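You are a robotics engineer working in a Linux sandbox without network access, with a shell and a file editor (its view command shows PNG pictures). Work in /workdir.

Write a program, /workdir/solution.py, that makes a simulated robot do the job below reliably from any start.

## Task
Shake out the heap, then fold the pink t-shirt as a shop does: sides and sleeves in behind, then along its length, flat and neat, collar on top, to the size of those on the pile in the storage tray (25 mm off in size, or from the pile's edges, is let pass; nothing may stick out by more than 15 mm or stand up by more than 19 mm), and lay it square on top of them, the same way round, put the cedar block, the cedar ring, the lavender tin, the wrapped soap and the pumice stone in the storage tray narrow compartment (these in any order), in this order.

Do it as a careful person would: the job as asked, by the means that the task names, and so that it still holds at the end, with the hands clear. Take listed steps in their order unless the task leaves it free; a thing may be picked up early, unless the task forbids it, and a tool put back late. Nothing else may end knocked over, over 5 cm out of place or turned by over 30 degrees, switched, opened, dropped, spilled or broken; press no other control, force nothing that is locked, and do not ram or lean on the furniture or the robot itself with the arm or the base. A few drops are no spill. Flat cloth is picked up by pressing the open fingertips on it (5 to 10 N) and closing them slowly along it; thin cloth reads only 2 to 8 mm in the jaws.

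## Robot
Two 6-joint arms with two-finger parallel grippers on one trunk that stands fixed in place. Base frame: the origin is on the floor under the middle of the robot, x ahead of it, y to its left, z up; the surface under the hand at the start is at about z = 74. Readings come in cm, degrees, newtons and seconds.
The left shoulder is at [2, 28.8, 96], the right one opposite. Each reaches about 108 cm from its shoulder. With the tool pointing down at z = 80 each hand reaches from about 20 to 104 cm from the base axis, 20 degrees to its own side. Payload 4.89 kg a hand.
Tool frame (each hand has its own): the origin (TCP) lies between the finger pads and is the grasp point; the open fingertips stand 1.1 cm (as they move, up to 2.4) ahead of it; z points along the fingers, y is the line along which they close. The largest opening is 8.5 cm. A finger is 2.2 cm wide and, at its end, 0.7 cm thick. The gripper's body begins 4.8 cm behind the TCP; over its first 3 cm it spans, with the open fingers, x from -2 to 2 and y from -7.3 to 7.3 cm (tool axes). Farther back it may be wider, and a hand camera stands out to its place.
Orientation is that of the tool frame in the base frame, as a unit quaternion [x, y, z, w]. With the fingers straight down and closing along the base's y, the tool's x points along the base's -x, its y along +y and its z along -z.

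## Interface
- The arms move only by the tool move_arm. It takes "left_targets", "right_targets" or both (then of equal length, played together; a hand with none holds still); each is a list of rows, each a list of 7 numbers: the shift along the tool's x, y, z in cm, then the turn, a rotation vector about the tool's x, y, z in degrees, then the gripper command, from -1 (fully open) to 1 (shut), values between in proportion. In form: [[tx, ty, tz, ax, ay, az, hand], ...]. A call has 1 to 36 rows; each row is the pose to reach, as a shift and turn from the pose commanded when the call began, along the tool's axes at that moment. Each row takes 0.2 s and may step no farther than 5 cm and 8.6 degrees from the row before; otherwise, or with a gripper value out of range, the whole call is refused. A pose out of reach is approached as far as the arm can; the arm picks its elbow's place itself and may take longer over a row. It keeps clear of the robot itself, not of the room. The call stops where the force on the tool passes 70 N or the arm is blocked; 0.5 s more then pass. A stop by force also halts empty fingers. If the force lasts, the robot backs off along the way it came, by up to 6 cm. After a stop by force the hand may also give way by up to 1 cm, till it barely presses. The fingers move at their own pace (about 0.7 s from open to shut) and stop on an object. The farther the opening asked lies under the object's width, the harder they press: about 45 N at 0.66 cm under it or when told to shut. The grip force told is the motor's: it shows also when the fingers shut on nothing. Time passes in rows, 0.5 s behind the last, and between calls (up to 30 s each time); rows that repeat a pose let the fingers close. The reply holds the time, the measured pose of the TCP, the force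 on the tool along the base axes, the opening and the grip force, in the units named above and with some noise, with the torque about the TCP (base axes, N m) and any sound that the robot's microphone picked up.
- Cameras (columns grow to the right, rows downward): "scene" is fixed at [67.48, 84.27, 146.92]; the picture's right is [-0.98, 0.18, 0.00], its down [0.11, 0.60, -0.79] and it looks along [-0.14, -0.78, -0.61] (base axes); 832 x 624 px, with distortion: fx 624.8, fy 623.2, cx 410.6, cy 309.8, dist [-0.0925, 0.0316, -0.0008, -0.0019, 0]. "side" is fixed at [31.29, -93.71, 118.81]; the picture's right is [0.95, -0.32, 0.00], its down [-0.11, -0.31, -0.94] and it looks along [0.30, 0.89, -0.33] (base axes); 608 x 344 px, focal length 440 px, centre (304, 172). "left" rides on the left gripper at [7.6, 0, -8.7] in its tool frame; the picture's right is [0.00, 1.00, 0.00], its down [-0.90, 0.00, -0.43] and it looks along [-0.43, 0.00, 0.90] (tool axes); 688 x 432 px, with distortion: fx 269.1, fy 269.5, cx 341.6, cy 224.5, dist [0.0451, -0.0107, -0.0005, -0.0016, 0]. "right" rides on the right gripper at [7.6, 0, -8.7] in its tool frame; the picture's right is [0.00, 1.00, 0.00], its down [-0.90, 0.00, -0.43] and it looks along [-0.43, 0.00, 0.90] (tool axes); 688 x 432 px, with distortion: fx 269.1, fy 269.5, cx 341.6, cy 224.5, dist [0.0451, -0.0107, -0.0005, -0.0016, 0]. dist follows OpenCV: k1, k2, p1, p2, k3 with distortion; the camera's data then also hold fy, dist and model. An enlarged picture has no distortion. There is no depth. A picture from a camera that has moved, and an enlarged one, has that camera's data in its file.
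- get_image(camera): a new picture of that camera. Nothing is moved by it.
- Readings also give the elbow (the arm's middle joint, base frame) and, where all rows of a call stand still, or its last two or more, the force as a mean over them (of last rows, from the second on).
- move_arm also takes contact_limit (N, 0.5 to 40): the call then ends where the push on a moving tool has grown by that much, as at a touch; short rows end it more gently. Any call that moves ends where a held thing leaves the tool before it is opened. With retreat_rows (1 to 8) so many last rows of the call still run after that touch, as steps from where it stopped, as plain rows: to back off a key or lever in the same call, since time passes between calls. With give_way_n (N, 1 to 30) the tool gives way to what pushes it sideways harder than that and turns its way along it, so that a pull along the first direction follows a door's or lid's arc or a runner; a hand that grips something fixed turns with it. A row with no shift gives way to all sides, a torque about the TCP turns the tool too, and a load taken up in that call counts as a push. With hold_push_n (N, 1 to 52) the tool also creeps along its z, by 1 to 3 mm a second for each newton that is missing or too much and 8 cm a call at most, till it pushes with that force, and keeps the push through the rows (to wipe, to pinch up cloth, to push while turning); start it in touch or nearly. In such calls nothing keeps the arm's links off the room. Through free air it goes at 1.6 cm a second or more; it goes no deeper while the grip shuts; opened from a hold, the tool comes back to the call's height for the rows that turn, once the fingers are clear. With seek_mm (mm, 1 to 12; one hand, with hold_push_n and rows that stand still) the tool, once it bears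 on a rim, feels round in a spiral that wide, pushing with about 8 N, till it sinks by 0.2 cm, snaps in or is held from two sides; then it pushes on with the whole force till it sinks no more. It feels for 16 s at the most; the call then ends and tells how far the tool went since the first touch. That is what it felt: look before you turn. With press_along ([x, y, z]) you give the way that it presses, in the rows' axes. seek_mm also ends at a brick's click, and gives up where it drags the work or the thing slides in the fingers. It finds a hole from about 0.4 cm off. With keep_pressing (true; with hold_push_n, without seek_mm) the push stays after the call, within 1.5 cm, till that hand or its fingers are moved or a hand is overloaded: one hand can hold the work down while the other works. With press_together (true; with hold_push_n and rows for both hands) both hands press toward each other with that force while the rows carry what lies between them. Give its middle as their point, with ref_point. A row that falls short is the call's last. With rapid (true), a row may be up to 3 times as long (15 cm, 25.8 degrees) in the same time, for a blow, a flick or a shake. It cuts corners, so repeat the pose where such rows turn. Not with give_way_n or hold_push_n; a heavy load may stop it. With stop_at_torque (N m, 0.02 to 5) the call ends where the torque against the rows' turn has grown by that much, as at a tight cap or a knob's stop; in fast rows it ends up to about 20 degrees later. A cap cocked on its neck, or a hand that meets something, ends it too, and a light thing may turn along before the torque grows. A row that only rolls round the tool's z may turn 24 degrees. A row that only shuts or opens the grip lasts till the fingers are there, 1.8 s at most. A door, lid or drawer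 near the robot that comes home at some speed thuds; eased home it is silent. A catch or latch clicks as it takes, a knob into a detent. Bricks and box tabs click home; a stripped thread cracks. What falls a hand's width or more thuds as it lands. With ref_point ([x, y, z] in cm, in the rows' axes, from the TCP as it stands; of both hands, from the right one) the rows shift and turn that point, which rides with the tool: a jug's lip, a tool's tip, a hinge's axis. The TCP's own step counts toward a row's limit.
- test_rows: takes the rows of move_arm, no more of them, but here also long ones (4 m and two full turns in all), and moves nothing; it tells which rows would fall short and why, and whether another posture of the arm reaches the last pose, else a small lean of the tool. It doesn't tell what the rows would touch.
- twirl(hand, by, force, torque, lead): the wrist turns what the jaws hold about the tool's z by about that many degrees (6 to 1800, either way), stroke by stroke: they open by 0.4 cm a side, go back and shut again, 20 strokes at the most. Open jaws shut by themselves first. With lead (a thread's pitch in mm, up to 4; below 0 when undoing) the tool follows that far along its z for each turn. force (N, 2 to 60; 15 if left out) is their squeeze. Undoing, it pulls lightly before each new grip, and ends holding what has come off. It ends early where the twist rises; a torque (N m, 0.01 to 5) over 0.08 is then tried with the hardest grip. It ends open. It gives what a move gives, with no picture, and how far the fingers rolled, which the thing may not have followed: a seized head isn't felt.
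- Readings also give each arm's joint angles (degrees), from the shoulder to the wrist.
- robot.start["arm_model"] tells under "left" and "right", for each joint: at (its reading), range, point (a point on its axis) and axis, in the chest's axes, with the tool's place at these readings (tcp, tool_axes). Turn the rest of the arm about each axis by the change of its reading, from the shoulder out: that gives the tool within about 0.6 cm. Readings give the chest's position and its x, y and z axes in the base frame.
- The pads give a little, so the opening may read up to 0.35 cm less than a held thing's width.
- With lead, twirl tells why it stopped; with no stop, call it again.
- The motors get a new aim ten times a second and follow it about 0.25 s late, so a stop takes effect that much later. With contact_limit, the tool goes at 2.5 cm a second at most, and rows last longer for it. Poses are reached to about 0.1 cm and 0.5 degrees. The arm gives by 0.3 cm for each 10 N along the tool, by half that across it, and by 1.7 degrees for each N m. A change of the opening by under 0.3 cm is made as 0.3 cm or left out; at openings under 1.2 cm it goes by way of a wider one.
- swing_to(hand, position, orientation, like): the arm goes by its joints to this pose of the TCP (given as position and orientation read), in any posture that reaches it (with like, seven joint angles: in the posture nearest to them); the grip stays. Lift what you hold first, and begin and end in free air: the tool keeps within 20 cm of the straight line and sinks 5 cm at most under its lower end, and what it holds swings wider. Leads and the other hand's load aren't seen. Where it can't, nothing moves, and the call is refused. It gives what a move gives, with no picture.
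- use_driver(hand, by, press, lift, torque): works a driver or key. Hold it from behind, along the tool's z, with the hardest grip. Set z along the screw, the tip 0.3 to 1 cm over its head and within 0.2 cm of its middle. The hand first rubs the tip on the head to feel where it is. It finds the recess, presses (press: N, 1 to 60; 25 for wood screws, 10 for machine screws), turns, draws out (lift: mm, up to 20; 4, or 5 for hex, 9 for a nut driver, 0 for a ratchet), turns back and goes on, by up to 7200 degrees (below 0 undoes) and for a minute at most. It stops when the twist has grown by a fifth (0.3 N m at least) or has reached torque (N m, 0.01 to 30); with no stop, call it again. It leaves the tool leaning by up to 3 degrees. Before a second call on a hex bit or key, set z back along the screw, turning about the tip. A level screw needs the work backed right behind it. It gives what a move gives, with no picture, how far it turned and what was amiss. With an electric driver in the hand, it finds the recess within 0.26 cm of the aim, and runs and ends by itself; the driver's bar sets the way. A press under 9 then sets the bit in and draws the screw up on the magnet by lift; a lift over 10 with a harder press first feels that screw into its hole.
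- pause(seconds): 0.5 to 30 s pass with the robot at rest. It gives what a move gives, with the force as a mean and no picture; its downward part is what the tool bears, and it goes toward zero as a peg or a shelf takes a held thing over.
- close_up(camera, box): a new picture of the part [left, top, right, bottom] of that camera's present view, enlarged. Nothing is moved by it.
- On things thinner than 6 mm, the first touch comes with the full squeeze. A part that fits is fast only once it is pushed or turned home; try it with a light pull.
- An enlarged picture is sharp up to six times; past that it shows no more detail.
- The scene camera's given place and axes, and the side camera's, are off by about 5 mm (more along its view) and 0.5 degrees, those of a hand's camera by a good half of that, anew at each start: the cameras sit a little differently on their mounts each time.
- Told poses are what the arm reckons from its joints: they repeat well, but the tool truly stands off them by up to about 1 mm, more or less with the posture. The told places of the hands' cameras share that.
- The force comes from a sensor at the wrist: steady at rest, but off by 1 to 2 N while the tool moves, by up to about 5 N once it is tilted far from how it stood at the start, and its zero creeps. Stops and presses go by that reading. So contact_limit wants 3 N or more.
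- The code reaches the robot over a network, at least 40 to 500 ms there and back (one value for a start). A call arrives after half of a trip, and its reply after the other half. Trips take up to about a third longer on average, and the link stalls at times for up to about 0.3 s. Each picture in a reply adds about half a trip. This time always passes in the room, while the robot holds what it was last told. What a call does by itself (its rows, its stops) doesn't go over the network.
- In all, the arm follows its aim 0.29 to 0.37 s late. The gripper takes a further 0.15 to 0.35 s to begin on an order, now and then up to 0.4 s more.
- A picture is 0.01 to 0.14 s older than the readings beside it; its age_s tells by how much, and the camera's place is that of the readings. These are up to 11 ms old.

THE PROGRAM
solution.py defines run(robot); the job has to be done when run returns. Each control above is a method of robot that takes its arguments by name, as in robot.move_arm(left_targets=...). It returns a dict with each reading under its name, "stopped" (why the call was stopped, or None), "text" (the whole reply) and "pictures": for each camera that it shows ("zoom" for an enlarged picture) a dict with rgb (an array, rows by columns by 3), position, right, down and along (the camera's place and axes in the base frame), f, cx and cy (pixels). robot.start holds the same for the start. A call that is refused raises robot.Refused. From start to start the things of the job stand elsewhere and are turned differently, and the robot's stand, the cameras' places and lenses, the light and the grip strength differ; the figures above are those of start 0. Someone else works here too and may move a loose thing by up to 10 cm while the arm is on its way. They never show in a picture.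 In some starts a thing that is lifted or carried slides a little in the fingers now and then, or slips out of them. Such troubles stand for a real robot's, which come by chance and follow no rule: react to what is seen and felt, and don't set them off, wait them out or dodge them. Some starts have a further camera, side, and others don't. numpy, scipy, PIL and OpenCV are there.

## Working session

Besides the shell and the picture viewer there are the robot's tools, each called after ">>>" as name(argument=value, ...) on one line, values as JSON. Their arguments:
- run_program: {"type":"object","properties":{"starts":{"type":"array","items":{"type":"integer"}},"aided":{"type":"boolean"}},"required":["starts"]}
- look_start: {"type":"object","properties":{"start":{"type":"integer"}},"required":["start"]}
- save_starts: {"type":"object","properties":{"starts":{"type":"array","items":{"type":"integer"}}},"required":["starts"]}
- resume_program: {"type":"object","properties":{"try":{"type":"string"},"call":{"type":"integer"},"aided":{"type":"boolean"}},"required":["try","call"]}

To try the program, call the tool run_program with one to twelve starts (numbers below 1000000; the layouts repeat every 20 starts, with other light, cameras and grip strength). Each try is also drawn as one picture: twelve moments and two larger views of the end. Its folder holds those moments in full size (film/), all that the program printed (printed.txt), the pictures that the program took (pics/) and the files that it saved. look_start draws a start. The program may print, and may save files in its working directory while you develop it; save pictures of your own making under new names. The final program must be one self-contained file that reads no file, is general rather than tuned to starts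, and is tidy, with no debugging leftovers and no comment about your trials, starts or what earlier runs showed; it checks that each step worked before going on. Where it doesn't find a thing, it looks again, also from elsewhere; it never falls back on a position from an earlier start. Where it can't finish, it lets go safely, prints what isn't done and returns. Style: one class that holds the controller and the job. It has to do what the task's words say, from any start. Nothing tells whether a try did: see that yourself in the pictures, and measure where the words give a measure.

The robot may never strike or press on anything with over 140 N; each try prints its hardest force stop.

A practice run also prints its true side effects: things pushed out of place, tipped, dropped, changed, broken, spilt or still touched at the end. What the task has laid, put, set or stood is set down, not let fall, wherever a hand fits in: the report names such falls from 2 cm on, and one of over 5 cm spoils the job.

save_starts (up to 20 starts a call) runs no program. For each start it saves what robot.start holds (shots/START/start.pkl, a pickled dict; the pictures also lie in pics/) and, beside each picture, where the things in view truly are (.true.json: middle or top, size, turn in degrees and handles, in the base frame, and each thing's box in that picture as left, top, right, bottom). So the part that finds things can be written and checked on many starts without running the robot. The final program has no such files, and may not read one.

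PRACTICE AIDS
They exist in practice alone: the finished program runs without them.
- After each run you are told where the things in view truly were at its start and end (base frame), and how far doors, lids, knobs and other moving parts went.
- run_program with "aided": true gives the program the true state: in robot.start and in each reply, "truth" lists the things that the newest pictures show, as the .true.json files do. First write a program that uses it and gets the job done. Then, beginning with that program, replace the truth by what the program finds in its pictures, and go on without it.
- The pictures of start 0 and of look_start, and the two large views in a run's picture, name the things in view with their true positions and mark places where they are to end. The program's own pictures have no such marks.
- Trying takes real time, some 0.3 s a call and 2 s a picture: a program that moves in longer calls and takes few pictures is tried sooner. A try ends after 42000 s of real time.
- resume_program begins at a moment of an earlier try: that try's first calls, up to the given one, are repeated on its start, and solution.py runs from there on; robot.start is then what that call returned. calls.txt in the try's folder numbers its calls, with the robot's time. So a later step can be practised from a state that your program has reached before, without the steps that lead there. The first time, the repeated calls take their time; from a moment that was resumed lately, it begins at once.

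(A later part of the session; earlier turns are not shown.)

View /workdir/dev/scenes0.png

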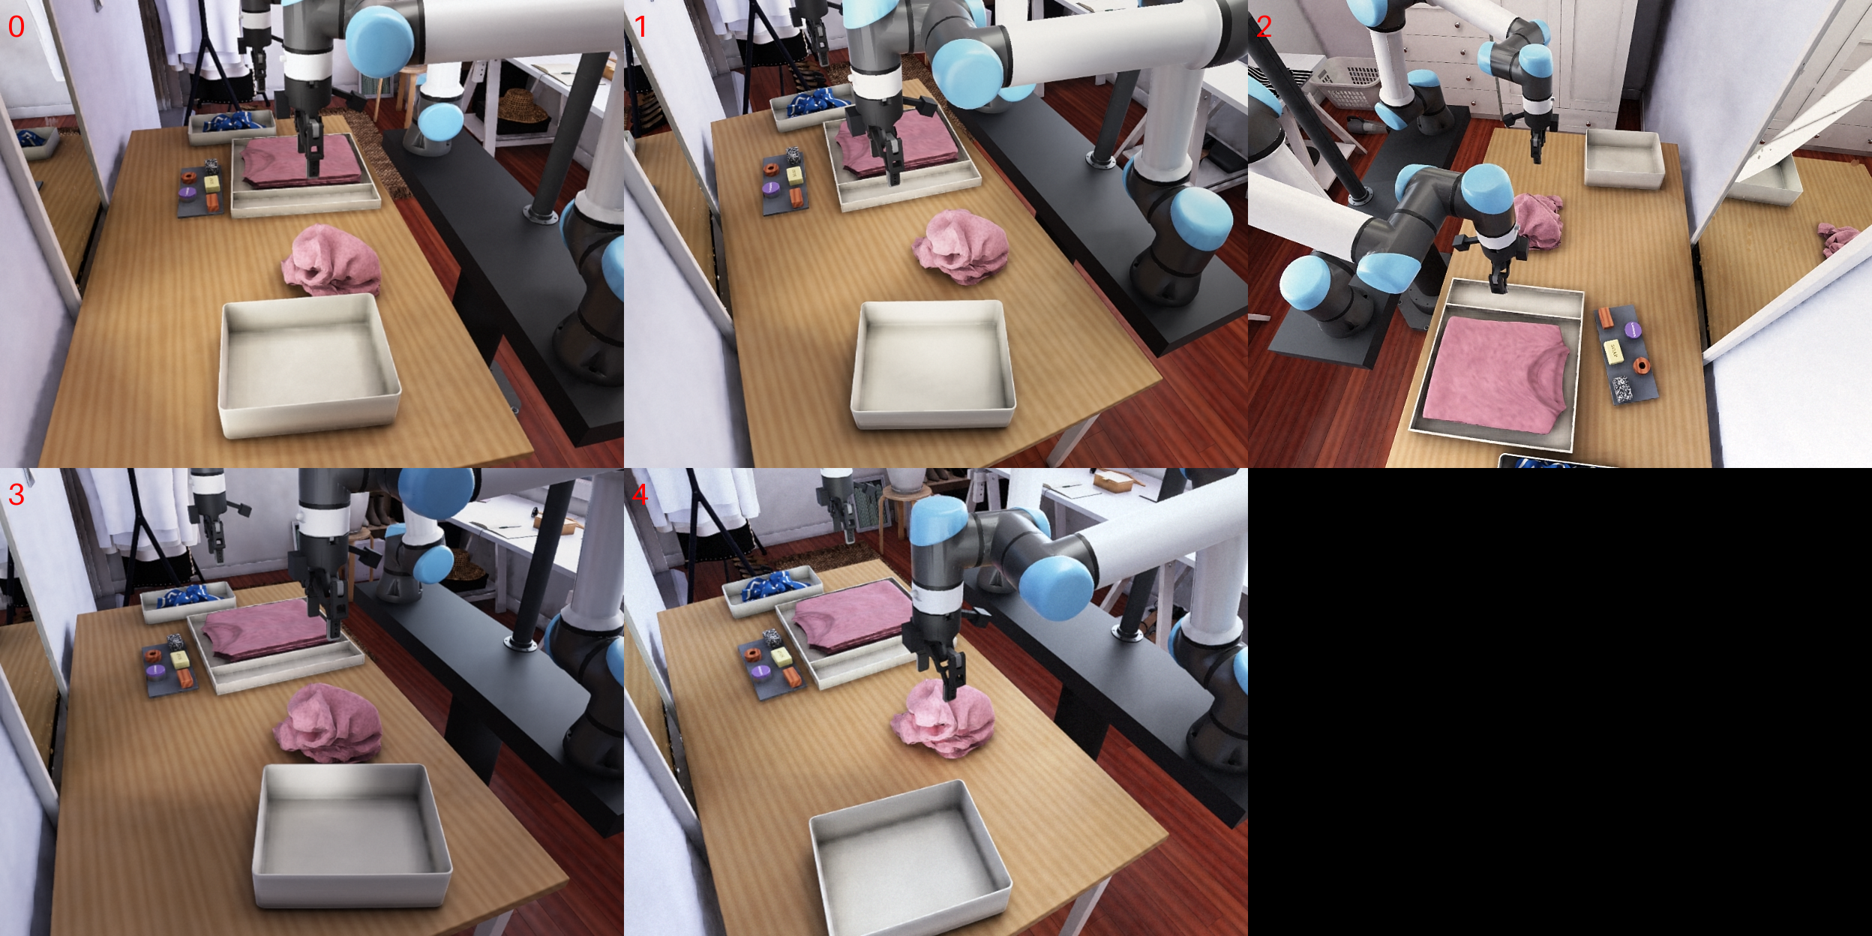

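View /workdir/dev/scenes1.png

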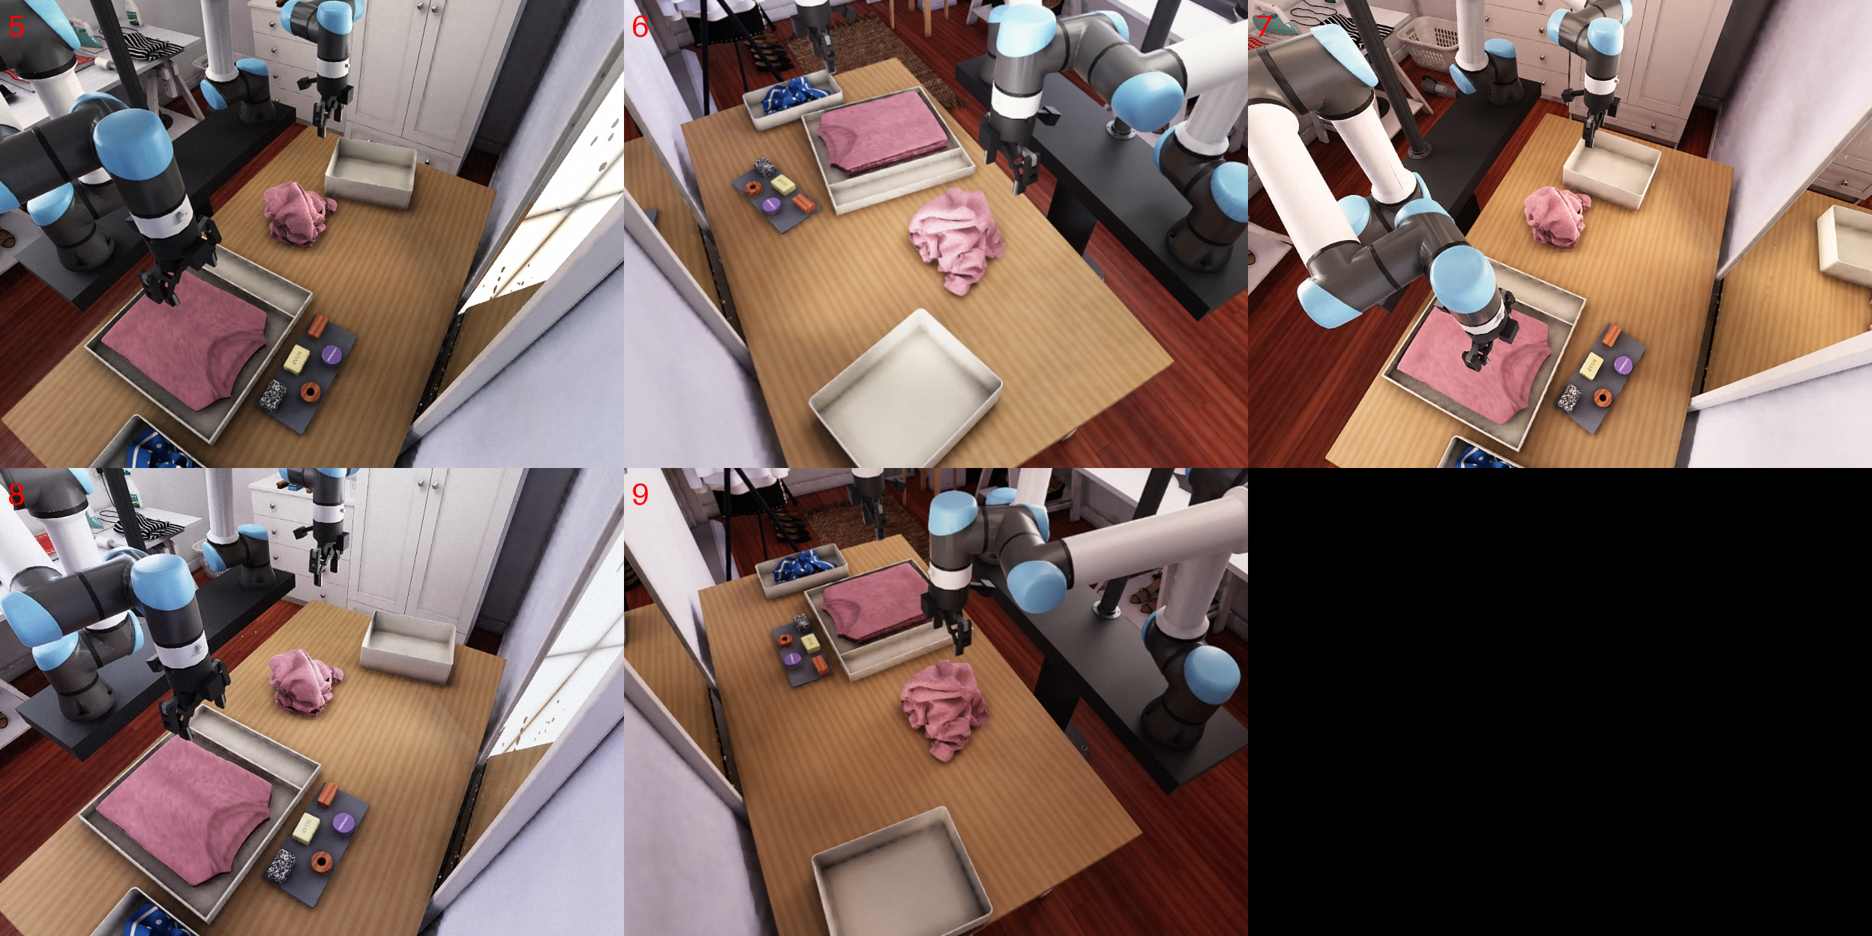

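View /workdir/dev/scenes2.png

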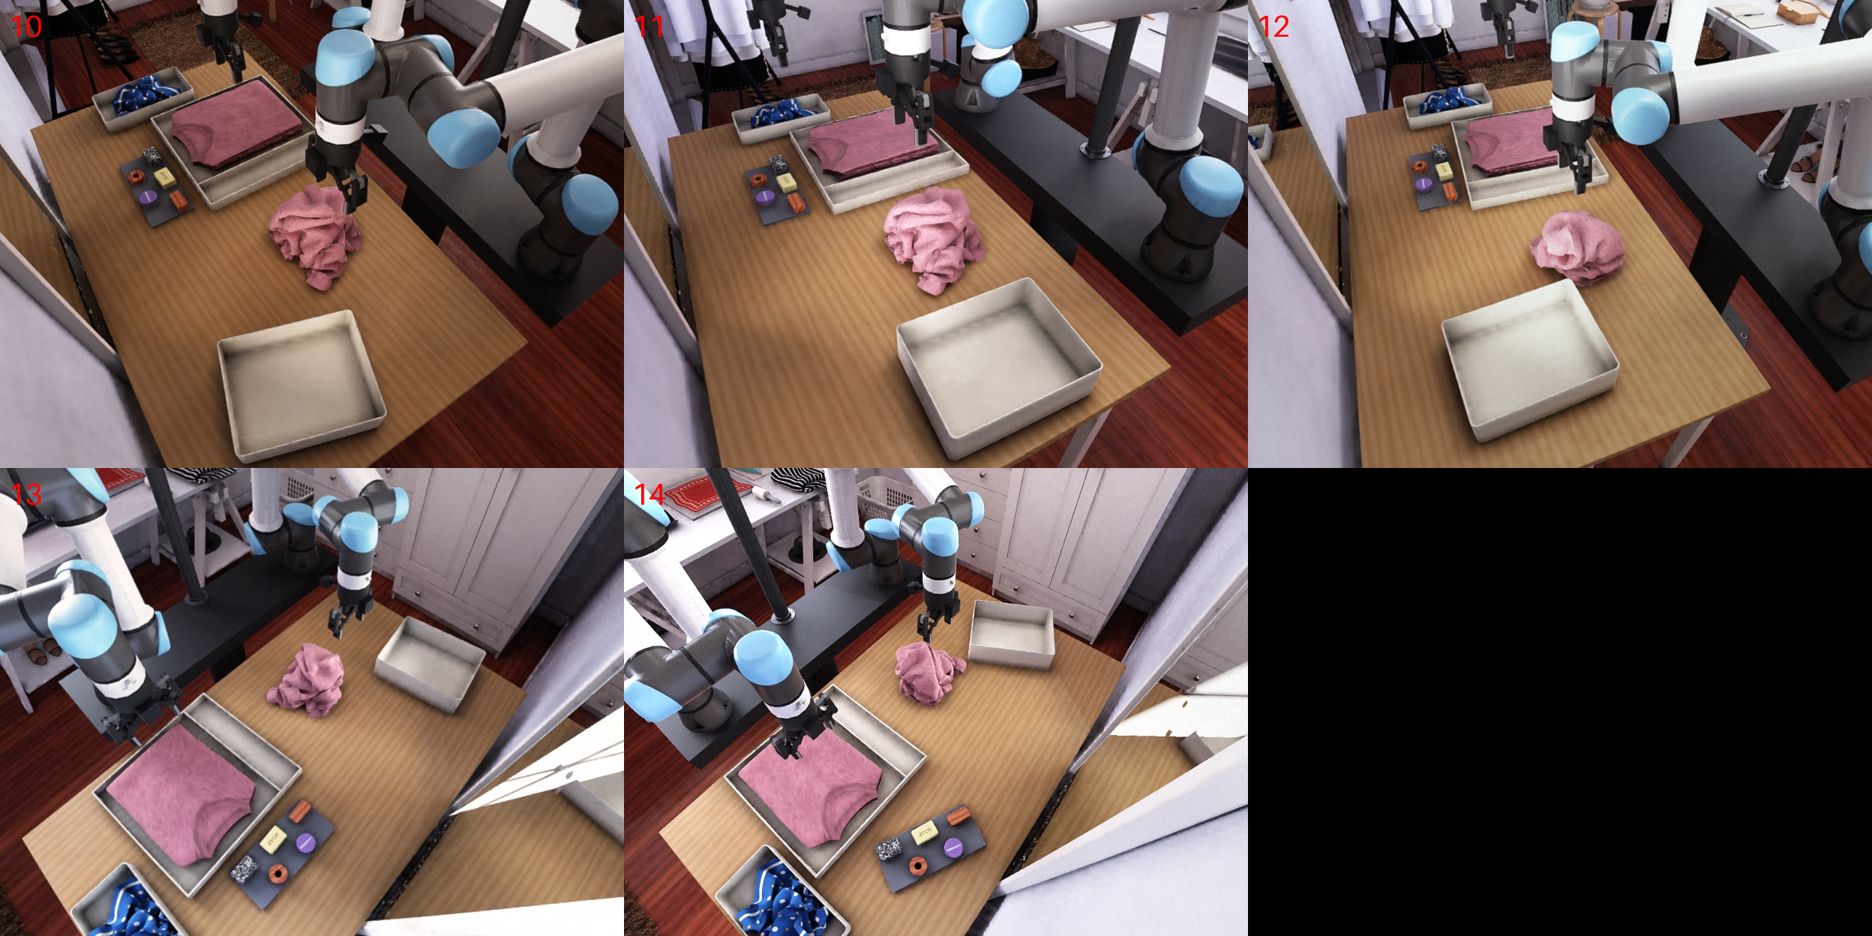

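View /workdir/dev/scenes3.png

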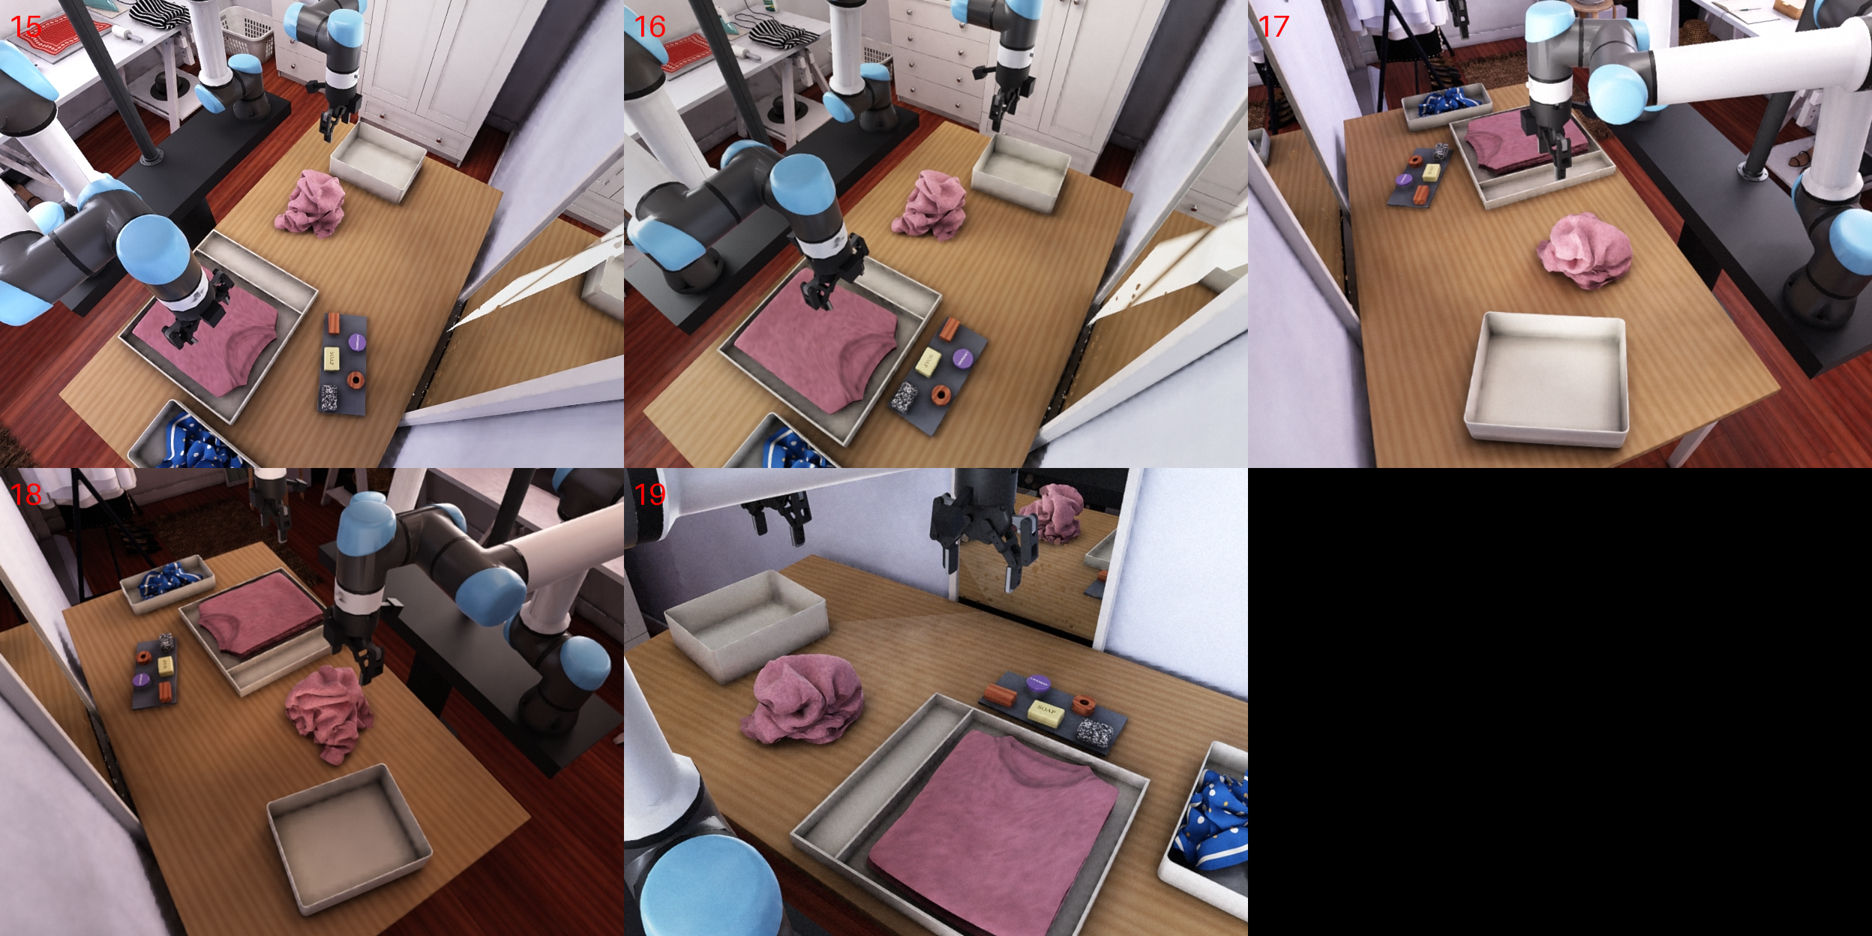

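```bash
cd /workdir; cat > dev/truth.py <<'E'
import json,glob,pickle
def truth(i):
    T={}
    for f in sorted(glob.glob(f'/workdir/shots/{i}/pics/*.true.json')):
        for t in json.load(open(f))['things']:
            k=t['name']
            if k.startswith('folded'): k+=str(round(t['centre'][2]))
            T.setdefault(k,t)
    return T
if __name__=='__main__':
  for i in range(20):
    T=truth(i)
    d=pickle.load(open(f'/workdir/shots/{i}/start.pkl','rb'))
    print('==',i,d['left_position'],d['right_position'],d['chest position'],list(d['pictures']), d['pictures']['scene']['position'])
    s=[]
    for k,t in T.items():
        if k in('cedar block','cedar ring','lavender tin','wrapped soap','pumice stone'): continue
        s.append(f"{k[:22]} {t.get('centre',t.get('top'))} {t.get('size','')} {t.get('yaw','')}")
    print('   '+' | '.join(s))
E
python3 dev/truth.py
```

```text
== 0 [54.5, 13.38, 108.55] [57.82, -43.97, 102.72] [0.0, 0.01, 95.98] ['scene', 'right', 'left', 'side'] [ 67.48  84.27 146.92]
   pink t-shirt [47.7, 7.8, 78.4]   | storage tray narrow co [48.5, -23.5, 74.5] [7.8, 39.8] -93.0 | folded pink t-shirt77 [47.3, -44.8, 77.4] [28.6, 37.2, 2.0] -92.0 | folded pink t-shirt75 [48.2, -44.9, 75.4] [28.6, 37.2, 2.0] -94.0 | storage tray [47.6, -40.5, 75.5] [43.0, 41.0, 3.0] -93.0 | small board [77.5, -36.0, 74.4] [27.0, 12.5, 0.8] -90.0 | clothes tub [58.3, 32.8, 78.5] [23.2, 29.0, 9.0] -94.0 | blue scarf [66.9, -72.9, 76.7]   | shallow tub [66.5, -73.1, 76.5] [16.0, 30.0, 5.0] -90.0
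== 1 [61.09, 15.64, 110.04] [61.48, -35.87, 109.3] [0.0, -0.01, 96.01] ['scene', 'right', 'left', 'side'] [ 77.87  76.3  159.44]
   pink t-shirt [42.7, 12.7, 78.4]   | storage tray narrow co [45.6, -16.1, 74.5] [7.8, 39.8] -96.0 | folded pink t-shirt77 [43.2, -37.3, 77.4] [28.6, 37.2, 2.0] -96.0 | folded pink t-shirt75 [43.9, -37.8, 75.4] [28.6, 37.2, 2.0] -97.0 | storage tray [43.7, -33.0, 75.5] [43.0, 41.0, 3.0] -96.0 | small board [79.1, -33.3, 74.4] [27.0, 12.5, 0.8] -98.0 | clothes tub [61.7, 39.1, 78.5] [23.2, 29.0, 9.0] -112.0
== 2 [55.78, 5.69, 103.56] [54.3, -35.16, 104.95] [-0.0, 0.01, 96.0] ['scene', 'right', 'left', 'side'] [ 69.07 -69.07 173.02]
   pink t-shirt [54.3, -1.8, 78.4]   | storage tray narrow co [52.7, -29.9, 74.5] [7.8, 39.8] -90.0 | folded pink t-shirt77 [52.8, -51.2, 77.4] [28.6, 37.2, 2.0] -89.0 | storage tray [52.9, -46.9, 75.5] [43.0, 41.0, 3.0] -90.0 | folded pink t-shirt75 [53.6, -50.9, 75.4] [28.6, 37.2, 2.0] -90.0 | small board [85.9, -41.3, 74.4] [27.0, 12.5, 0.8] -75.0
== 3 [57.25, 19.49, 106.69] [65.94, -30.77, 103.72] [-0.01, 0.0, 95.97] ['scene', 'right', 'left', 'side'] [ 83.91  87.54 142.18]
   pink t-shirt [52.7, 12.7, 78.4]   | storage tray narrow co [52.1, -18.2, 74.5] [7.8, 39.8] -88.0 | folded pink t-shirt77 [52.6, -39.5, 77.4] [28.6, 37.2, 2.0] -88.0 | storage tray [52.5, -35.2, 75.5] [43.0, 41.0, 3.0] -88.0 | folded pink t-shirt75 [53.3, -39.0, 75.4] [28.6, 37.2, 2.0] -89.0 | small board [82.5, -31.0, 74.4] [27.0, 12.5, 0.8] -90.0 | clothes tub [60.7, 40.3, 78.5] [23.2, 29.0, 9.0] -110.0
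== 4 [62.82, 15.59, 102.21] [55.47, -46.61, 104.4] [0.01, -0.0, 96.0] ['scene', 'right', 'left', 'side'] [ 93.63  69.83 152.72]
   pink t-shirt [52.7, 2.8, 78.4]   | storage tray narrow co [53.5, -28.9, 74.5] [7.8, 39.8] -90.0 | folded pink t-shirt77 [53.3, -50.2, 77.4] [28.6, 37.2, 2.0] -90.0 | folded pink t-shirt75 [54.1, -50.0, 75.4] [28.6, 37.2, 2.0] -91.0 | storage tray [53.4, -45.9, 75.5] [43.0, 41.0, 3.0] -90.0 | clothes tub [77.5, 32.0, 78.5] [23.2, 29.0, 9.0] -100.0 | small board [82.5, -41.0, 74.4] [27.0, 12.5, 0.8] -90.0 | blue scarf [71.9, -77.9, 76.7]  
== 5 [54.45, 13.5, 106.48] [59.57, -44.3, 110.31] [0.01, -0.01, 96.0] ['scene', 'right', 'left', 'side'] [ 93.42 -62.71 160.88]
   pink t-shirt [49.3, 3.2, 78.4]   | storage tray narrow co [47.7, -23.0, 74.5] [7.8, 39.8] -90.0 | folded pink t-shirt77 [47.8, -44.3, 77.4] [28.6, 37.2, 2.0] -89.0 | folded pink t-shirt75 [48.6, -44.0, 75.4] [28.6, 37.2, 2.0] -90.0 | clothes tub [61.4, 34.1, 78.5] [23.2, 29.0, 9.0] -75.0 | storage tray [47.8, -40.0, 75.5] [43.0, 41.0, 3.0] -90.0 | small board [77.5, -36.0, 74.4] [27.0, 12.5, 0.8] -90.0 | blue scarf [66.9, -72.9, 76.7]  
== 6 [52.14, 20.66, 108.48] [67.0, -34.1, 107.26] [-0.0, -0.01, 96.0] ['scene', 'right', 'left', 'side'] [ 92.48  67.56 166.88]
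   pink t-shirt [54.3, 8.2, 78.4]   | storage tray narrow co [56.1, -17.2, 74.5] [7.8, 39.8] -96.0 | folded pink t-shirt77 [53.6, -38.4, 77.4] [28.6, 37.2, 2.0] -96.0 | folded pink t-shirt75 [54.4, -38.9, 75.4] [28.6, 37.2, 2.0] -97.0 | storage tray [54.2, -34.1, 75.5] [43.0, 41.0, 3.0] -96.0 | small board [89.6, -30.4, 74.4] [27.0, 12.5, 0.8] -74.0
== 7 [55.82, 4.96, 106.48] [56.64, -55.16, 105.38] [0.0, 0.01, 96.0] ['scene', 'right', 'left', 'side'] [ 74.67 -67.93 173.41]
   pink t-shirt [49.3, -6.8, 78.4]   | storage tray narrow co [47.8, -33.5, 74.5] [7.8, 39.8] -92.0 | folded pink t-shirt77 [47.0, -54.8, 77.4] [28.6, 37.2, 2.0] -91.0 | folded pink t-shirt75 [47.9, -54.8, 75.4] [28.6, 37.2, 2.0] -93.0 | storage tray [47.3, -50.5, 75.5] [43.0, 41.0, 3.0] -92.0 | clothes tub [59.8, 20.5, 78.5] [23.2, 29.0, 9.0] -93.0 | small board [79.6, -47.5, 74.4] [27.0, 12.5, 0.8] -104.0 | blue scarf [66.9, -82.9, 76.7]   | shallow tub [66.5, -83.1, 76.5] [16.0, 30.0, 5.0] -90.0
== 8 [55.04, 10.57, 108.28] [58.71, -43.39, 104.42] [0.01, 0.01, 95.98] ['scene', 'right', 'left', 'side'] [ 98.78 -72.74 155.51]
   pink t-shirt [54.3, -1.8, 78.4]   | storage tray narrow co [53.1, -28.5, 74.5] [7.8, 39.8] -92.0 | folded pink t-shirt77 [52.4, -49.8, 77.4] [28.6, 37.2, 2.0] -91.0 | folded pink t-shirt75 [53.3, -49.8, 75.4] [28.6, 37.2, 2.0] -92.0 | storage tray [52.6, -45.5, 75.5] [43.0, 41.0, 3.0] -92.0 | small board [82.4, -41.0, 74.4] [27.0, 12.5, 0.8] -90.0 | clothes tub [76.4, 32.2, 78.5] [23.2, 29.0, 9.0] -78.0
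== 9 [55.0, 11.04, 104.44] [54.2, -32.94, 106.68] [-0.01, 0.01, 96.0] ['scene', 'right', 'left', 'side'] [ 85.57  66.88 166.51]
   pink t-shirt [54.3, 8.2, 78.4]   | storage tray narrow co [52.7, -17.5, 74.5] [7.8, 39.8] -88.0 | folded pink t-shirt77 [53.2, -38.8, 77.4] [28.6, 37.2, 2.0] -88.0 | folded pink t-shirt75 [53.9, -38.4, 75.4] [28.6, 37.2, 2.0] -89.0 | storage tray [53.2, -34.5, 75.5] [43.0, 41.0, 3.0] -88.0 | small board [82.5, -31.0, 74.4] [27.0, 12.5, 0.8] -90.0
== 10 [53.74, 16.17, 108.2] [52.47, -28.9, 107.72] [-0.01, -0.01, 95.99] ['scene', 'right', 'left', 'side'] [ 86.37  57.29 169.89]
   pink t-shirt [49.3, 3.2, 78.4]   | storage tray narrow co [47.3, -23.9, 74.5] [7.8, 39.8] -89.0 | folded pink t-shirt77 [47.6, -45.2, 77.4] [28.6, 37.2, 2.0] -88.0 | storage tray [47.6, -40.9, 75.5] [43.0, 41.0, 3.0] -89.0 | folded pink t-shirt75 [48.3, -44.8, 75.4] [28.6, 37.2, 2.0] -90.0 | clothes tub [73.4, 34.4, 78.5] [23.2, 29.0, 9.0] -108.0 | small board [77.5, -36.0, 74.4] [27.0, 12.5, 0.8] -90.0
== 11 [55.04, 10.64, 108.45] [67.38, -40.93, 106.69] [-0.01, -0.01, 96.0] ['scene', 'right', 'left', 'side'] [ 86.15  79.7  150.75]
   pink t-shirt [49.3, 8.2, 78.4]   | storage tray narrow co [45.9, -18.5, 74.5] [7.8, 39.8] -90.0 | small board [77.5, -31.0, 74.4] [27.0, 12.5, 0.8] -90.0 | folded pink t-shirt77 [46.0, -39.9, 77.4] [28.6, 37.2, 2.0] -89.0 | folded pink t-shirt75 [46.7, -39.6, 75.4] [28.6, 37.2, 2.0] -90.0 | storage tray [46.0, -35.5, 75.5] [43.0, 41.0, 3.0] -90.0 | blue scarf [66.9, -67.9, 76.7]   | shallow tub [66.5, -68.1, 76.5] [16.0, 30.0, 5.0] -90.0
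== 12 [55.9, 4.27, 102.39] [55.27, -48.18, 107.92] [0.01, 0.01, 96.02] ['scene', 'right', 'left', 'side'] [ 81.79  68.59 159.49]
   pink t-shirt [52.7, 2.8, 78.4]   | storage tray narrow co [53.9, -26.6, 74.5] [7.8, 39.8] -93.0 | folded pink t-shirt77 [52.8, -47.9, 77.4] [28.6, 37.2, 2.0] -92.0 | folded pink t-shirt75 [53.6, -48.0, 75.4] [28.6, 37.2, 2.0] -94.0 | storage tray [53.1, -43.5, 75.5] [43.0, 41.0, 3.0] -93.0 | clothes tub [73.4, 27.1, 78.5] [23.2, 29.0, 9.0] -87.0 | small board [82.5, -41.0, 74.4] [27.0, 12.5, 0.8] -90.0
== 13 [55.35, 8.63, 102.94] [49.75, -44.4, 112.53] [0.02, 0.01, 95.99] ['scene', 'right', 'left', 'side'] [ 94.86 -49.52 173.89]
   pink t-shirt [47.7, 2.8, 78.4]   | storage tray narrow co [46.1, -27.6, 74.5] [7.8, 39.8] -86.0 | folded pink t-shirt77 [47.4, -48.9, 77.4] [28.6, 37.2, 2.0] -86.0 | folded pink t-shirt75 [48.0, -48.2, 75.4] [28.6, 37.2, 2.0] -87.0 | storage tray [47.2, -44.6, 75.5] [43.0, 41.0, 3.0] -86.0 | clothes tub [72.6, 33.1, 78.5] [23.2, 29.0, 9.0] -82.0
== 14 [54.61, 12.3, 102.64] [54.01, -31.22, 103.79] [0.01, 0.0, 96.01] ['scene', 'right', 'left', 'side'] [ 94.73 -42.27 171.9 ]
   pink t-shirt [49.3, 13.2, 78.4]   | storage tray narrow co [47.6, -13.8, 74.5] [7.8, 39.8] -91.0 | folded pink t-shirt77 [47.0, -35.1, 77.4] [28.6, 37.2, 2.0] -91.0 | folded pink t-shirt75 [47.8, -35.0, 75.4] [28.6, 37.2, 2.0] -92.0 | storage tray [47.2, -30.8, 75.5] [43.0, 41.0, 3.0] -91.0 | small board [84.3, -28.8, 74.4] [27.0, 12.5, 0.8] -116.0 | blue scarf [66.9, -62.9, 76.7]   | clothes tub [62.9, 46.1, 78.5] [23.2, 29.0, 9.0] -61.0 | shallow tub [66.5, -63.1, 76.5] [16.0, 30.0, 5.0] -90.0
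== 15 [56.49, 21.81, 109.39] [63.44, -37.1, 110.22] [0.01, -0.01, 96.02] ['scene', 'right', 'left', 'side'] [ 90.05 -42.97 173.28]
   pink t-shirt [52.7, 17.7, 78.4]   | storage tray narrow co [51.0, -13.8, 74.5] [7.8, 39.8] -88.0 | folded pink t-shirt77 [51.5, -35.2, 77.4] [28.6, 37.2, 2.0] -88.0 | folded pink t-shirt75 [52.2, -34.7, 75.4] [28.6, 37.2, 2.0] -89.0 | storage tray [51.5, -30.8, 75.5] [43.0, 41.0, 3.0] -88.0 | clothes tub [62.3, 46.2, 78.5] [23.2, 29.0, 9.0] -89.0 | blue scarf [71.9, -62.9, 76.7]   | shallow tub [71.5, -63.1, 76.5] [16.0, 30.0, 5.0] -90.0
== 16 [63.46, 25.85, 111.45] [57.57, -30.23, 103.55] [0.0, -0.0, 96.0] ['scene', 'right', 'left', 'side'] [ 90.6  -49.96 164.19]
   pink t-shirt [47.7, 17.8, 78.4]   | storage tray narrow co [47.0, -14.1, 74.5] [7.8, 39.8] -88.0 | folded pink t-shirt77 [47.8, -35.4, 77.4] [28.6, 37.2, 2.0] -87.0 | folded pink t-shirt75 [48.5, -34.9, 75.4] [28.6, 37.2, 2.0] -88.0 | storage tray [47.7, -31.1, 75.5] [43.0, 41.0, 3.0] -88.0 | small board [77.5, -26.0, 74.4] [27.0, 12.5, 0.8] -90.0 | clothes tub [65.6, 46.8, 78.5] [23.2, 29.0, 9.0] -84.0 | blue scarf [66.9, -62.9, 76.7]   | shallow tub [66.5, -63.1, 76.5] [16.0, 30.0, 5.0] -90.0
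== 17 [55.75, 5.6, 106.07] [61.08, -49.34, 112.75] [0.0, -0.01, 96.0] ['scene', 'right', 'left', 'side'] [ 80.06  71.3  162.08]
   pink t-shirt [47.7, 7.7, 78.4]   | storage tray narrow co [46.3, -23.8, 74.5] [7.8, 39.8] -88.0 | folded pink t-shirt77 [46.9, -45.1, 77.4] [28.6, 37.2, 2.0] -87.0 | folded pink t-shirt75 [47.6, -44.6, 75.4] [28.6, 37.2, 2.0] -89.0 | storage tray [46.9, -40.8, 75.5] [43.0, 41.0, 3.0] -88.0 | blue scarf [66.9, -72.9, 76.7]   | clothes tub [67.8, 36.0, 78.5] [23.2, 29.0, 9.0] -115.0 | small board [81.3, -40.2, 74.4] [27.0, 12.5, 0.8] -117.0 | shallow tub [66.5, -73.1, 76.5] [16.0, 30.0, 5.0] -90.0
== 18 [59.71, 21.68, 111.01] [47.69, -29.4, 109.13] [-0.0, -0.0, 96.01] ['scene', 'right', 'left', 'side'] [ 94.07  62.4  169.08]
   pink t-shirt [54.3, 8.2, 78.4]   | storage tray narrow co [51.3, -15.4, 74.5] [7.8, 39.8] -87.0 | folded pink t-shirt77 [52.2, -36.7, 77.4] [28.6, 37.2, 2.0] -87.0 | folded pink t-shirt75 [52.9, -36.2, 75.4] [28.6, 37.2, 2.0] -88.0 | storage tray [52.1, -32.4, 75.5] [43.0, 41.0, 3.0] -87.0 | clothes tub [70.3, 40.0, 78.5] [23.2, 29.0, 9.0] -101.0
== 19 [56.08, 0.16, 107.53] [54.9, -40.53, 111.94] [0.0, -0.01, 95.97] ['scene', 'right', 'left', 'side'] [ -4.71 -73.06 146.08]
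   pink t-shirt [49.3, -6.8, 78.4]   | storage tray narrow co [46.3, -30.5, 74.5] [7.8, 39.8] -89.0 | folded pink t-shirt77 [46.7, -51.8, 77.4] [28.6, 37.2, 2.0] -88.0 | storage tray [46.7, -47.5, 75.5] [43.0, 41.0, 3.0] -89.0 | folded pink t-shirt75 [47.4, -51.4, 75.4] [28.6, 37.2, 2.0] -89.0 | clothes tub [61.8, 23.3, 78.5] [23.2, 29.0, 9.0] -100.0 | small board [77.5, -46.0, 74.4] [27.0, 12.5, 0.8] -90.0
```

```bash
cd /workdir; which gcc g++ cc clang tcc rustc go make; pip list 2>/dev/null | head -40; lscpu | grep -E "Model name|Flags" | cut -c1-400; df -h /workdir /tmp; python3 - <<'E'
import sys; sys.path.insert(0,'dev')
from truth import truth
for i in range(20):
    t=truth(i)['pink t-shirt']; c=t['centre']
    print(i,c,[[round(a-b,1) for a,b in zip(p,c)] for p in t['own_corners']],[round(a-b,1) for a,b in zip(t['neck'],c)],t['lies_open'],t['top_z'])
E
```

```text
Filesystem      Size  Used Avail Use% Mounted on
/dev/vda        252G  1.5G   80G   2% /
/dev/vda        252G  1.5G   80G   2% /
0 [47.7, 7.8, 78.4] [[-9.4, -0.8, -4.1], [1.0, 1.8, -4.2], [-8.1, -12.6, -3.2], [-6.9, 5.9, -4.3]] [10.9, -3.2, -4.0] 0.12 88.4
1 [42.7, 12.7, 78.4] [[-9.4, -0.7, -4.1], [1.0, 1.9, -4.2], [-8.1, -12.5, -3.2], [-6.9, 6.0, -4.3]] [10.9, -3.1, -4.0] 0.12 88.4
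2 [54.3, -1.8, 78.4] [[9.4, 0.8, -4.1], [-1.0, -1.8, -4.2], [8.1, 12.6, -3.2], [6.9, -5.9, -4.3]] [-10.9, 3.2, -4.0] 0.12 88.4
3 [52.7, 12.7, 78.4] [[-9.4, -0.7, -4.1], [1.0, 1.9, -4.2], [-8.1, -12.5, -3.2], [-6.9, 6.0, -4.3]] [10.9, -3.1, -4.0] 0.12 88.4
4 [52.7, 2.8, 78.4] [[-9.4, -0.8, -4.1], [1.0, 1.8, -4.2], [-8.1, -12.6, -3.2], [-6.9, 5.9, -4.3]] [10.9, -3.2, -4.0] 0.12 88.4
5 [49.3, 3.2, 78.4] [[9.4, 0.8, -4.1], [-1.0, -1.8, -4.2], [8.1, 12.6, -3.2], [6.9, -5.9, -4.3]] [-10.9, 3.2, -4.0] 0.12 88.4
6 [54.3, 8.2, 78.4] [[9.4, 0.8, -4.1], [-1.0, -1.8, -4.2], [8.1, 12.5, -3.2], [6.9, -5.9, -4.3]] [-10.9, 3.2, -4.0] 0.12 88.4
7 [49.3, -6.8, 78.4] [[9.4, 0.8, -4.1], [-1.0, -1.8, -4.2], [8.1, 12.5, -3.2], [6.9, -5.9, -4.3]] [-10.9, 3.2, -4.0] 0.12 88.4
8 [54.3, -1.8, 78.4] [[9.4, 0.8, -4.1], [-1.0, -1.8, -4.2], [8.1, 12.6, -3.2], [6.9, -5.9, -4.3]] [-10.9, 3.2, -4.0] 0.12 88.4
9 [54.3, 8.2, 78.4] [[9.4, 0.8, -4.1], [-1.0, -1.8, -4.2], [8.1, 12.6, -3.2], [6.9, -5.9, -4.3]] [-10.9, 3.2, -4.0] 0.12 88.4
10 [49.3, 3.2, 78.4] [[9.4, 0.8, -4.1], [-1.0, -1.8, -4.2], [8.1, 12.6, -3.2], [6.9, -5.9, -4.3]] [-10.9, 3.2, -4.0] 0.12 88.4
11 [49.3, 8.2, 78.4] [[9.4, 0.8, -4.1], [-1.0, -1.8, -4.2], [8.1, 12.5, -3.2], [6.9, -5.9, -4.3]] [-10.9, 3.2, -4.0] 0.12 88.4
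12 [52.7, 2.8, 78.4] [[-9.4, -0.8, -4.1], [1.0, 1.8, -4.2], [-8.1, -12.6, -3.2], [-6.9, 5.9, -4.3]] [10.9, -3.2, -4.0] 0.12 88.4
13 [47.7, 2.8, 78.4] [[-9.4, -0.8, -4.1], [1.0, 1.8, -4.2], [-8.1, -12.6, -3.2], [-6.9, 5.9, -4.3]] [10.9, -3.2, -4.0] 0.12 88.4
14 [49.3, 13.2, 78.4] [[9.4, 0.8, -4.1], [-1.0, -1.8, -4.2], [8.1, 12.6, -3.2], [6.9, -5.9, -4.3]] [-10.9, 3.2, -4.0] 0.12 88.4
15 [52.7, 17.7, 78.4] [[-9.4, -0.7, -4.1], [1.0, 1.9, -4.2], [-8.1, -12.5, -3.2], [-6.9, 6.0, -4.3]] [10.9, -3.1, -4.0] 0.12 88.4
16 [47.7, 17.8, 78.4] [[-9.4, -0.8, -4.1], [1.0, 1.8, -4.2], [-8.1, -12.6, -3.2], [-6.9, 5.9, -4.3]] [10.9, -3.2, -4.0] 0.12 88.4
17 [47.7, 7.7, 78.4] [[-9.4, -0.7, -4.1], [1.0, 1.9, -4.2], [-8.1, -12.5, -3.2], [-6.9, 6.0, -4.3]] [10.9, -3.1, -4.0] 0.12 88.4
18 [54.3, 8.2, 78.4] [[9.4, 0.8, -4.1], [-1.0, -1.8, -4.2], [8.1, 12.6, -3.2], [6.9, -5.9, -4.3]] [-10.9, 3.2, -4.0] 0.12 88.4
19 [49.3, -6.8, 78.4] [[9.4, 0.8, -4.1], [-1.0, -1.8, -4.2], [8.1, 12.6, -3.2], [6.9, -5.9, -4.3]] [-10.9, 3.2, -4.0] 0.12 88.4which: no gcc in (/usr/local/sbin:/usr/local/bin:/usr/sbin:/usr/bin:/sbin:/bin)
which: no g++ in (/usr/local/sbin:/usr/local/bin:/usr/sbin:/usr/bin:/sbin:/bin)
which: no cc in (/usr/local/sbin:/usr/local/bin:/usr/sbin:/usr/bin:/sbin:/bin)
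which: no clang in (/usr/local/sbin:/usr/local/bin:/usr/sbin:/usr/bin:/sbin:/bin)
which: no tcc in (/usr/local/sbin:/usr/local/bin:/usr/sbin:/usr/bin:/sbin:/bin)
which: no rustc in (/usr/local/sbin:/usr/local/bin:/usr/sbin:/usr/bin:/sbin:/bin)
which: no go in (/usr/local/sbin:/usr/local/bin:/usr/sbin:/usr/bin:/sbin:/bin)
which: no make in (/usr/local/sbin:/usr/local/bin:/usr/sbin:/usr/bin:/sbin:/bin)
bash: lscpu: command not found
```

```bash
cd /workdir; cat > dev/base.py <<'E'
import time, json, pickle
import numpy as np, cv2
from scipy.spatial.transform import Rotation as Rot, Slerp
OPEN, SHUT = -1.0, 1.0
def unit(v):
    v=np.asarray(v,float); return v/np.linalg.norm(v)
def frame(z,y):
    z=unit(z); y=np.asarray(y,float); y=unit(y-z*(y@z)); return np.column_stack([np.cross(y,z),y,z])
def down(yaw=0):
    a=np.radians(yaw); return frame([0,0,-1],[-np.sin(a),np.cos(a),0])
def look(eye,target,up=(0,0,1)):
    """tool pose whose camera is at eye looking at target; up = world direction of the picture's down (tool -x) side"""
    a=unit(np.subtract(target,eye)); d=np.asarray(up,float); d=unit(d-a*(d@a)); r=np.cross(d,a)
    C=np.column_stack([r,d,a]); T=np.column_stack([[0,1,0],unit([-.903,0,-.43]),unit([-.43,0,.903])])
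    R=C@T.T
    return np.asarray(eye,float)-R@np.array([7.6,0,-8.7]),R
class B:
    def __init__(s,robot):
        s.r=robot; s.last=robot.start; s.t0=time.time()
        s.g={h:float(np.clip(1-2*s.last[h+'_gripper_width']/8.5,-1,1)) for h in('left','right')}
        for h in s.g:
            if s.last[h+'_grip_force']>10: s.g[h]=1.0
    def pos(s,h): return np.array(s.last[h+'_position'],float)
    def rot(s,h): return Rot.from_quat(s.last[h+'_orientation']).as_matrix()
    def log(s,tag=''):
        L=s.last
        print(f"[{time.time()-s.t0:.0f}s c{L['clock']:.1f}] {tag} stop={L['stopped']} pics={list(L.get('pictures',{}))}",*[f"| {h[0]} {L[h+'_position']} F{L[h+'_wrist_force']} w{L[h+'_gripper_width']} g{L[h+'_grip_force']}" for h in('left','right')],flush=True)
        for t in L.get('truth',[]) or []:
            if isinstance(t,dict) and t['name']=='pink t-shirt': print('    T',{k:v for k,v in t.items() if k not in('name','box')})
    def rows(s,h,poses):
        p0,R0=s.pos(h),s.rot(h)
        return [[*map(float,R0.T@(p-p0)),*map(float,Rot.from_matrix(R0.T@R).as_rotvec(degrees=True)),float(g)] for p,R,g in poses]
    def play(s,tr,**kw):
        n=max(len(v) for v in tr.values()); k=int(np.ceil(n/36)); m=int(np.ceil(n/k))
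        for i in range(0,n,m):
            s.last=s.r.move_arm(**{h+'_targets':s.rows(h,v[i:i+m]) for h,v in tr.items()},**kw)
            for h,v in tr.items(): s.g[h]=v[min(i+m,n)-1][2]
            if s.last['stopped']: break
        return s.last
    def track(s,legs,step=4.5,turn=7.5):
        hs=sorted({h for l in legs for h in l if h in s.g}); cur={h:(s.pos(h),s.rot(h),s.g[h]) for h in hs}; tr={h:[] for h in hs}
        for l in legs:
            to={}
            n=l.get('n',1)
            for h in hs:
                t=list(l.get(h,()))+[None]*3
                to[h]=tuple(c if v is None else (np.asarray(v,float)) for c,v in zip(cur[h],t))
                n=max(n,int(np.ceil(np.linalg.norm(to[h][0]-cur[h][0])/l.get('step',step))),int(np.ceil(np.degrees(Rot.from_matrix(cur[h][1].T@to[h][1]).magnitude())/l.get('turn',turn))))
            for h in hs:
                rv=Rot.from_matrix(cur[h][1].T@to[h][1]).as_rotvec()
                for i in range(1,n+1):
                    f=i/n
                    tr[h].append((cur[h][0]*(1-f)+to[h][0]*f,cur[h][1]@Rot.from_rotvec(rv*f).as_matrix(),cur[h][2]*(1-f)+to[h][2]*f))
                cur[h]=to[h]
        return tr
    def go(s,*legs,step=4.5,turn=7.5,tag='',**kw):
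        s.play(s.track(legs,step,turn),**kw); s.log(tag); return s.last
    def pic(s,cam):
        s.last=s.r.get_image(camera=cam); s.log('pic'); return s.last['pictures'][cam]
E
cat > dev/p1.py <<'E'
def run(robot):
    b=B(robot); b.log('start')
    t=[t for t in robot.start['truth'] if t['name']=='pink t-shirt'][0]; c=t['centre']
    b.go({'left':([c[0],c[1],100],down()),'right':([45,-45,125],down())},tag='above')
    print(b.last['text'])
    b.go({'left':([c[0],c[1],83],)},{'left':(None,None,SHUT),'n':5},{'n':3},tag='grasp')
    b.go({'left':([c[0],c[1],125],)},tag='lift')
    p,R=look([50,-55,125],[50,5,118],up=(0,0,1))
    b.go({'left':([50,5,165],frame([.7,-.7,0],[.7,.7,0]))},tag='high')
    b.pic('scene'); b.pic('side')
    print(b.last['text'])
E
cat dev/base.py dev/p1.py > solution.py
```

```text
(no output)
```

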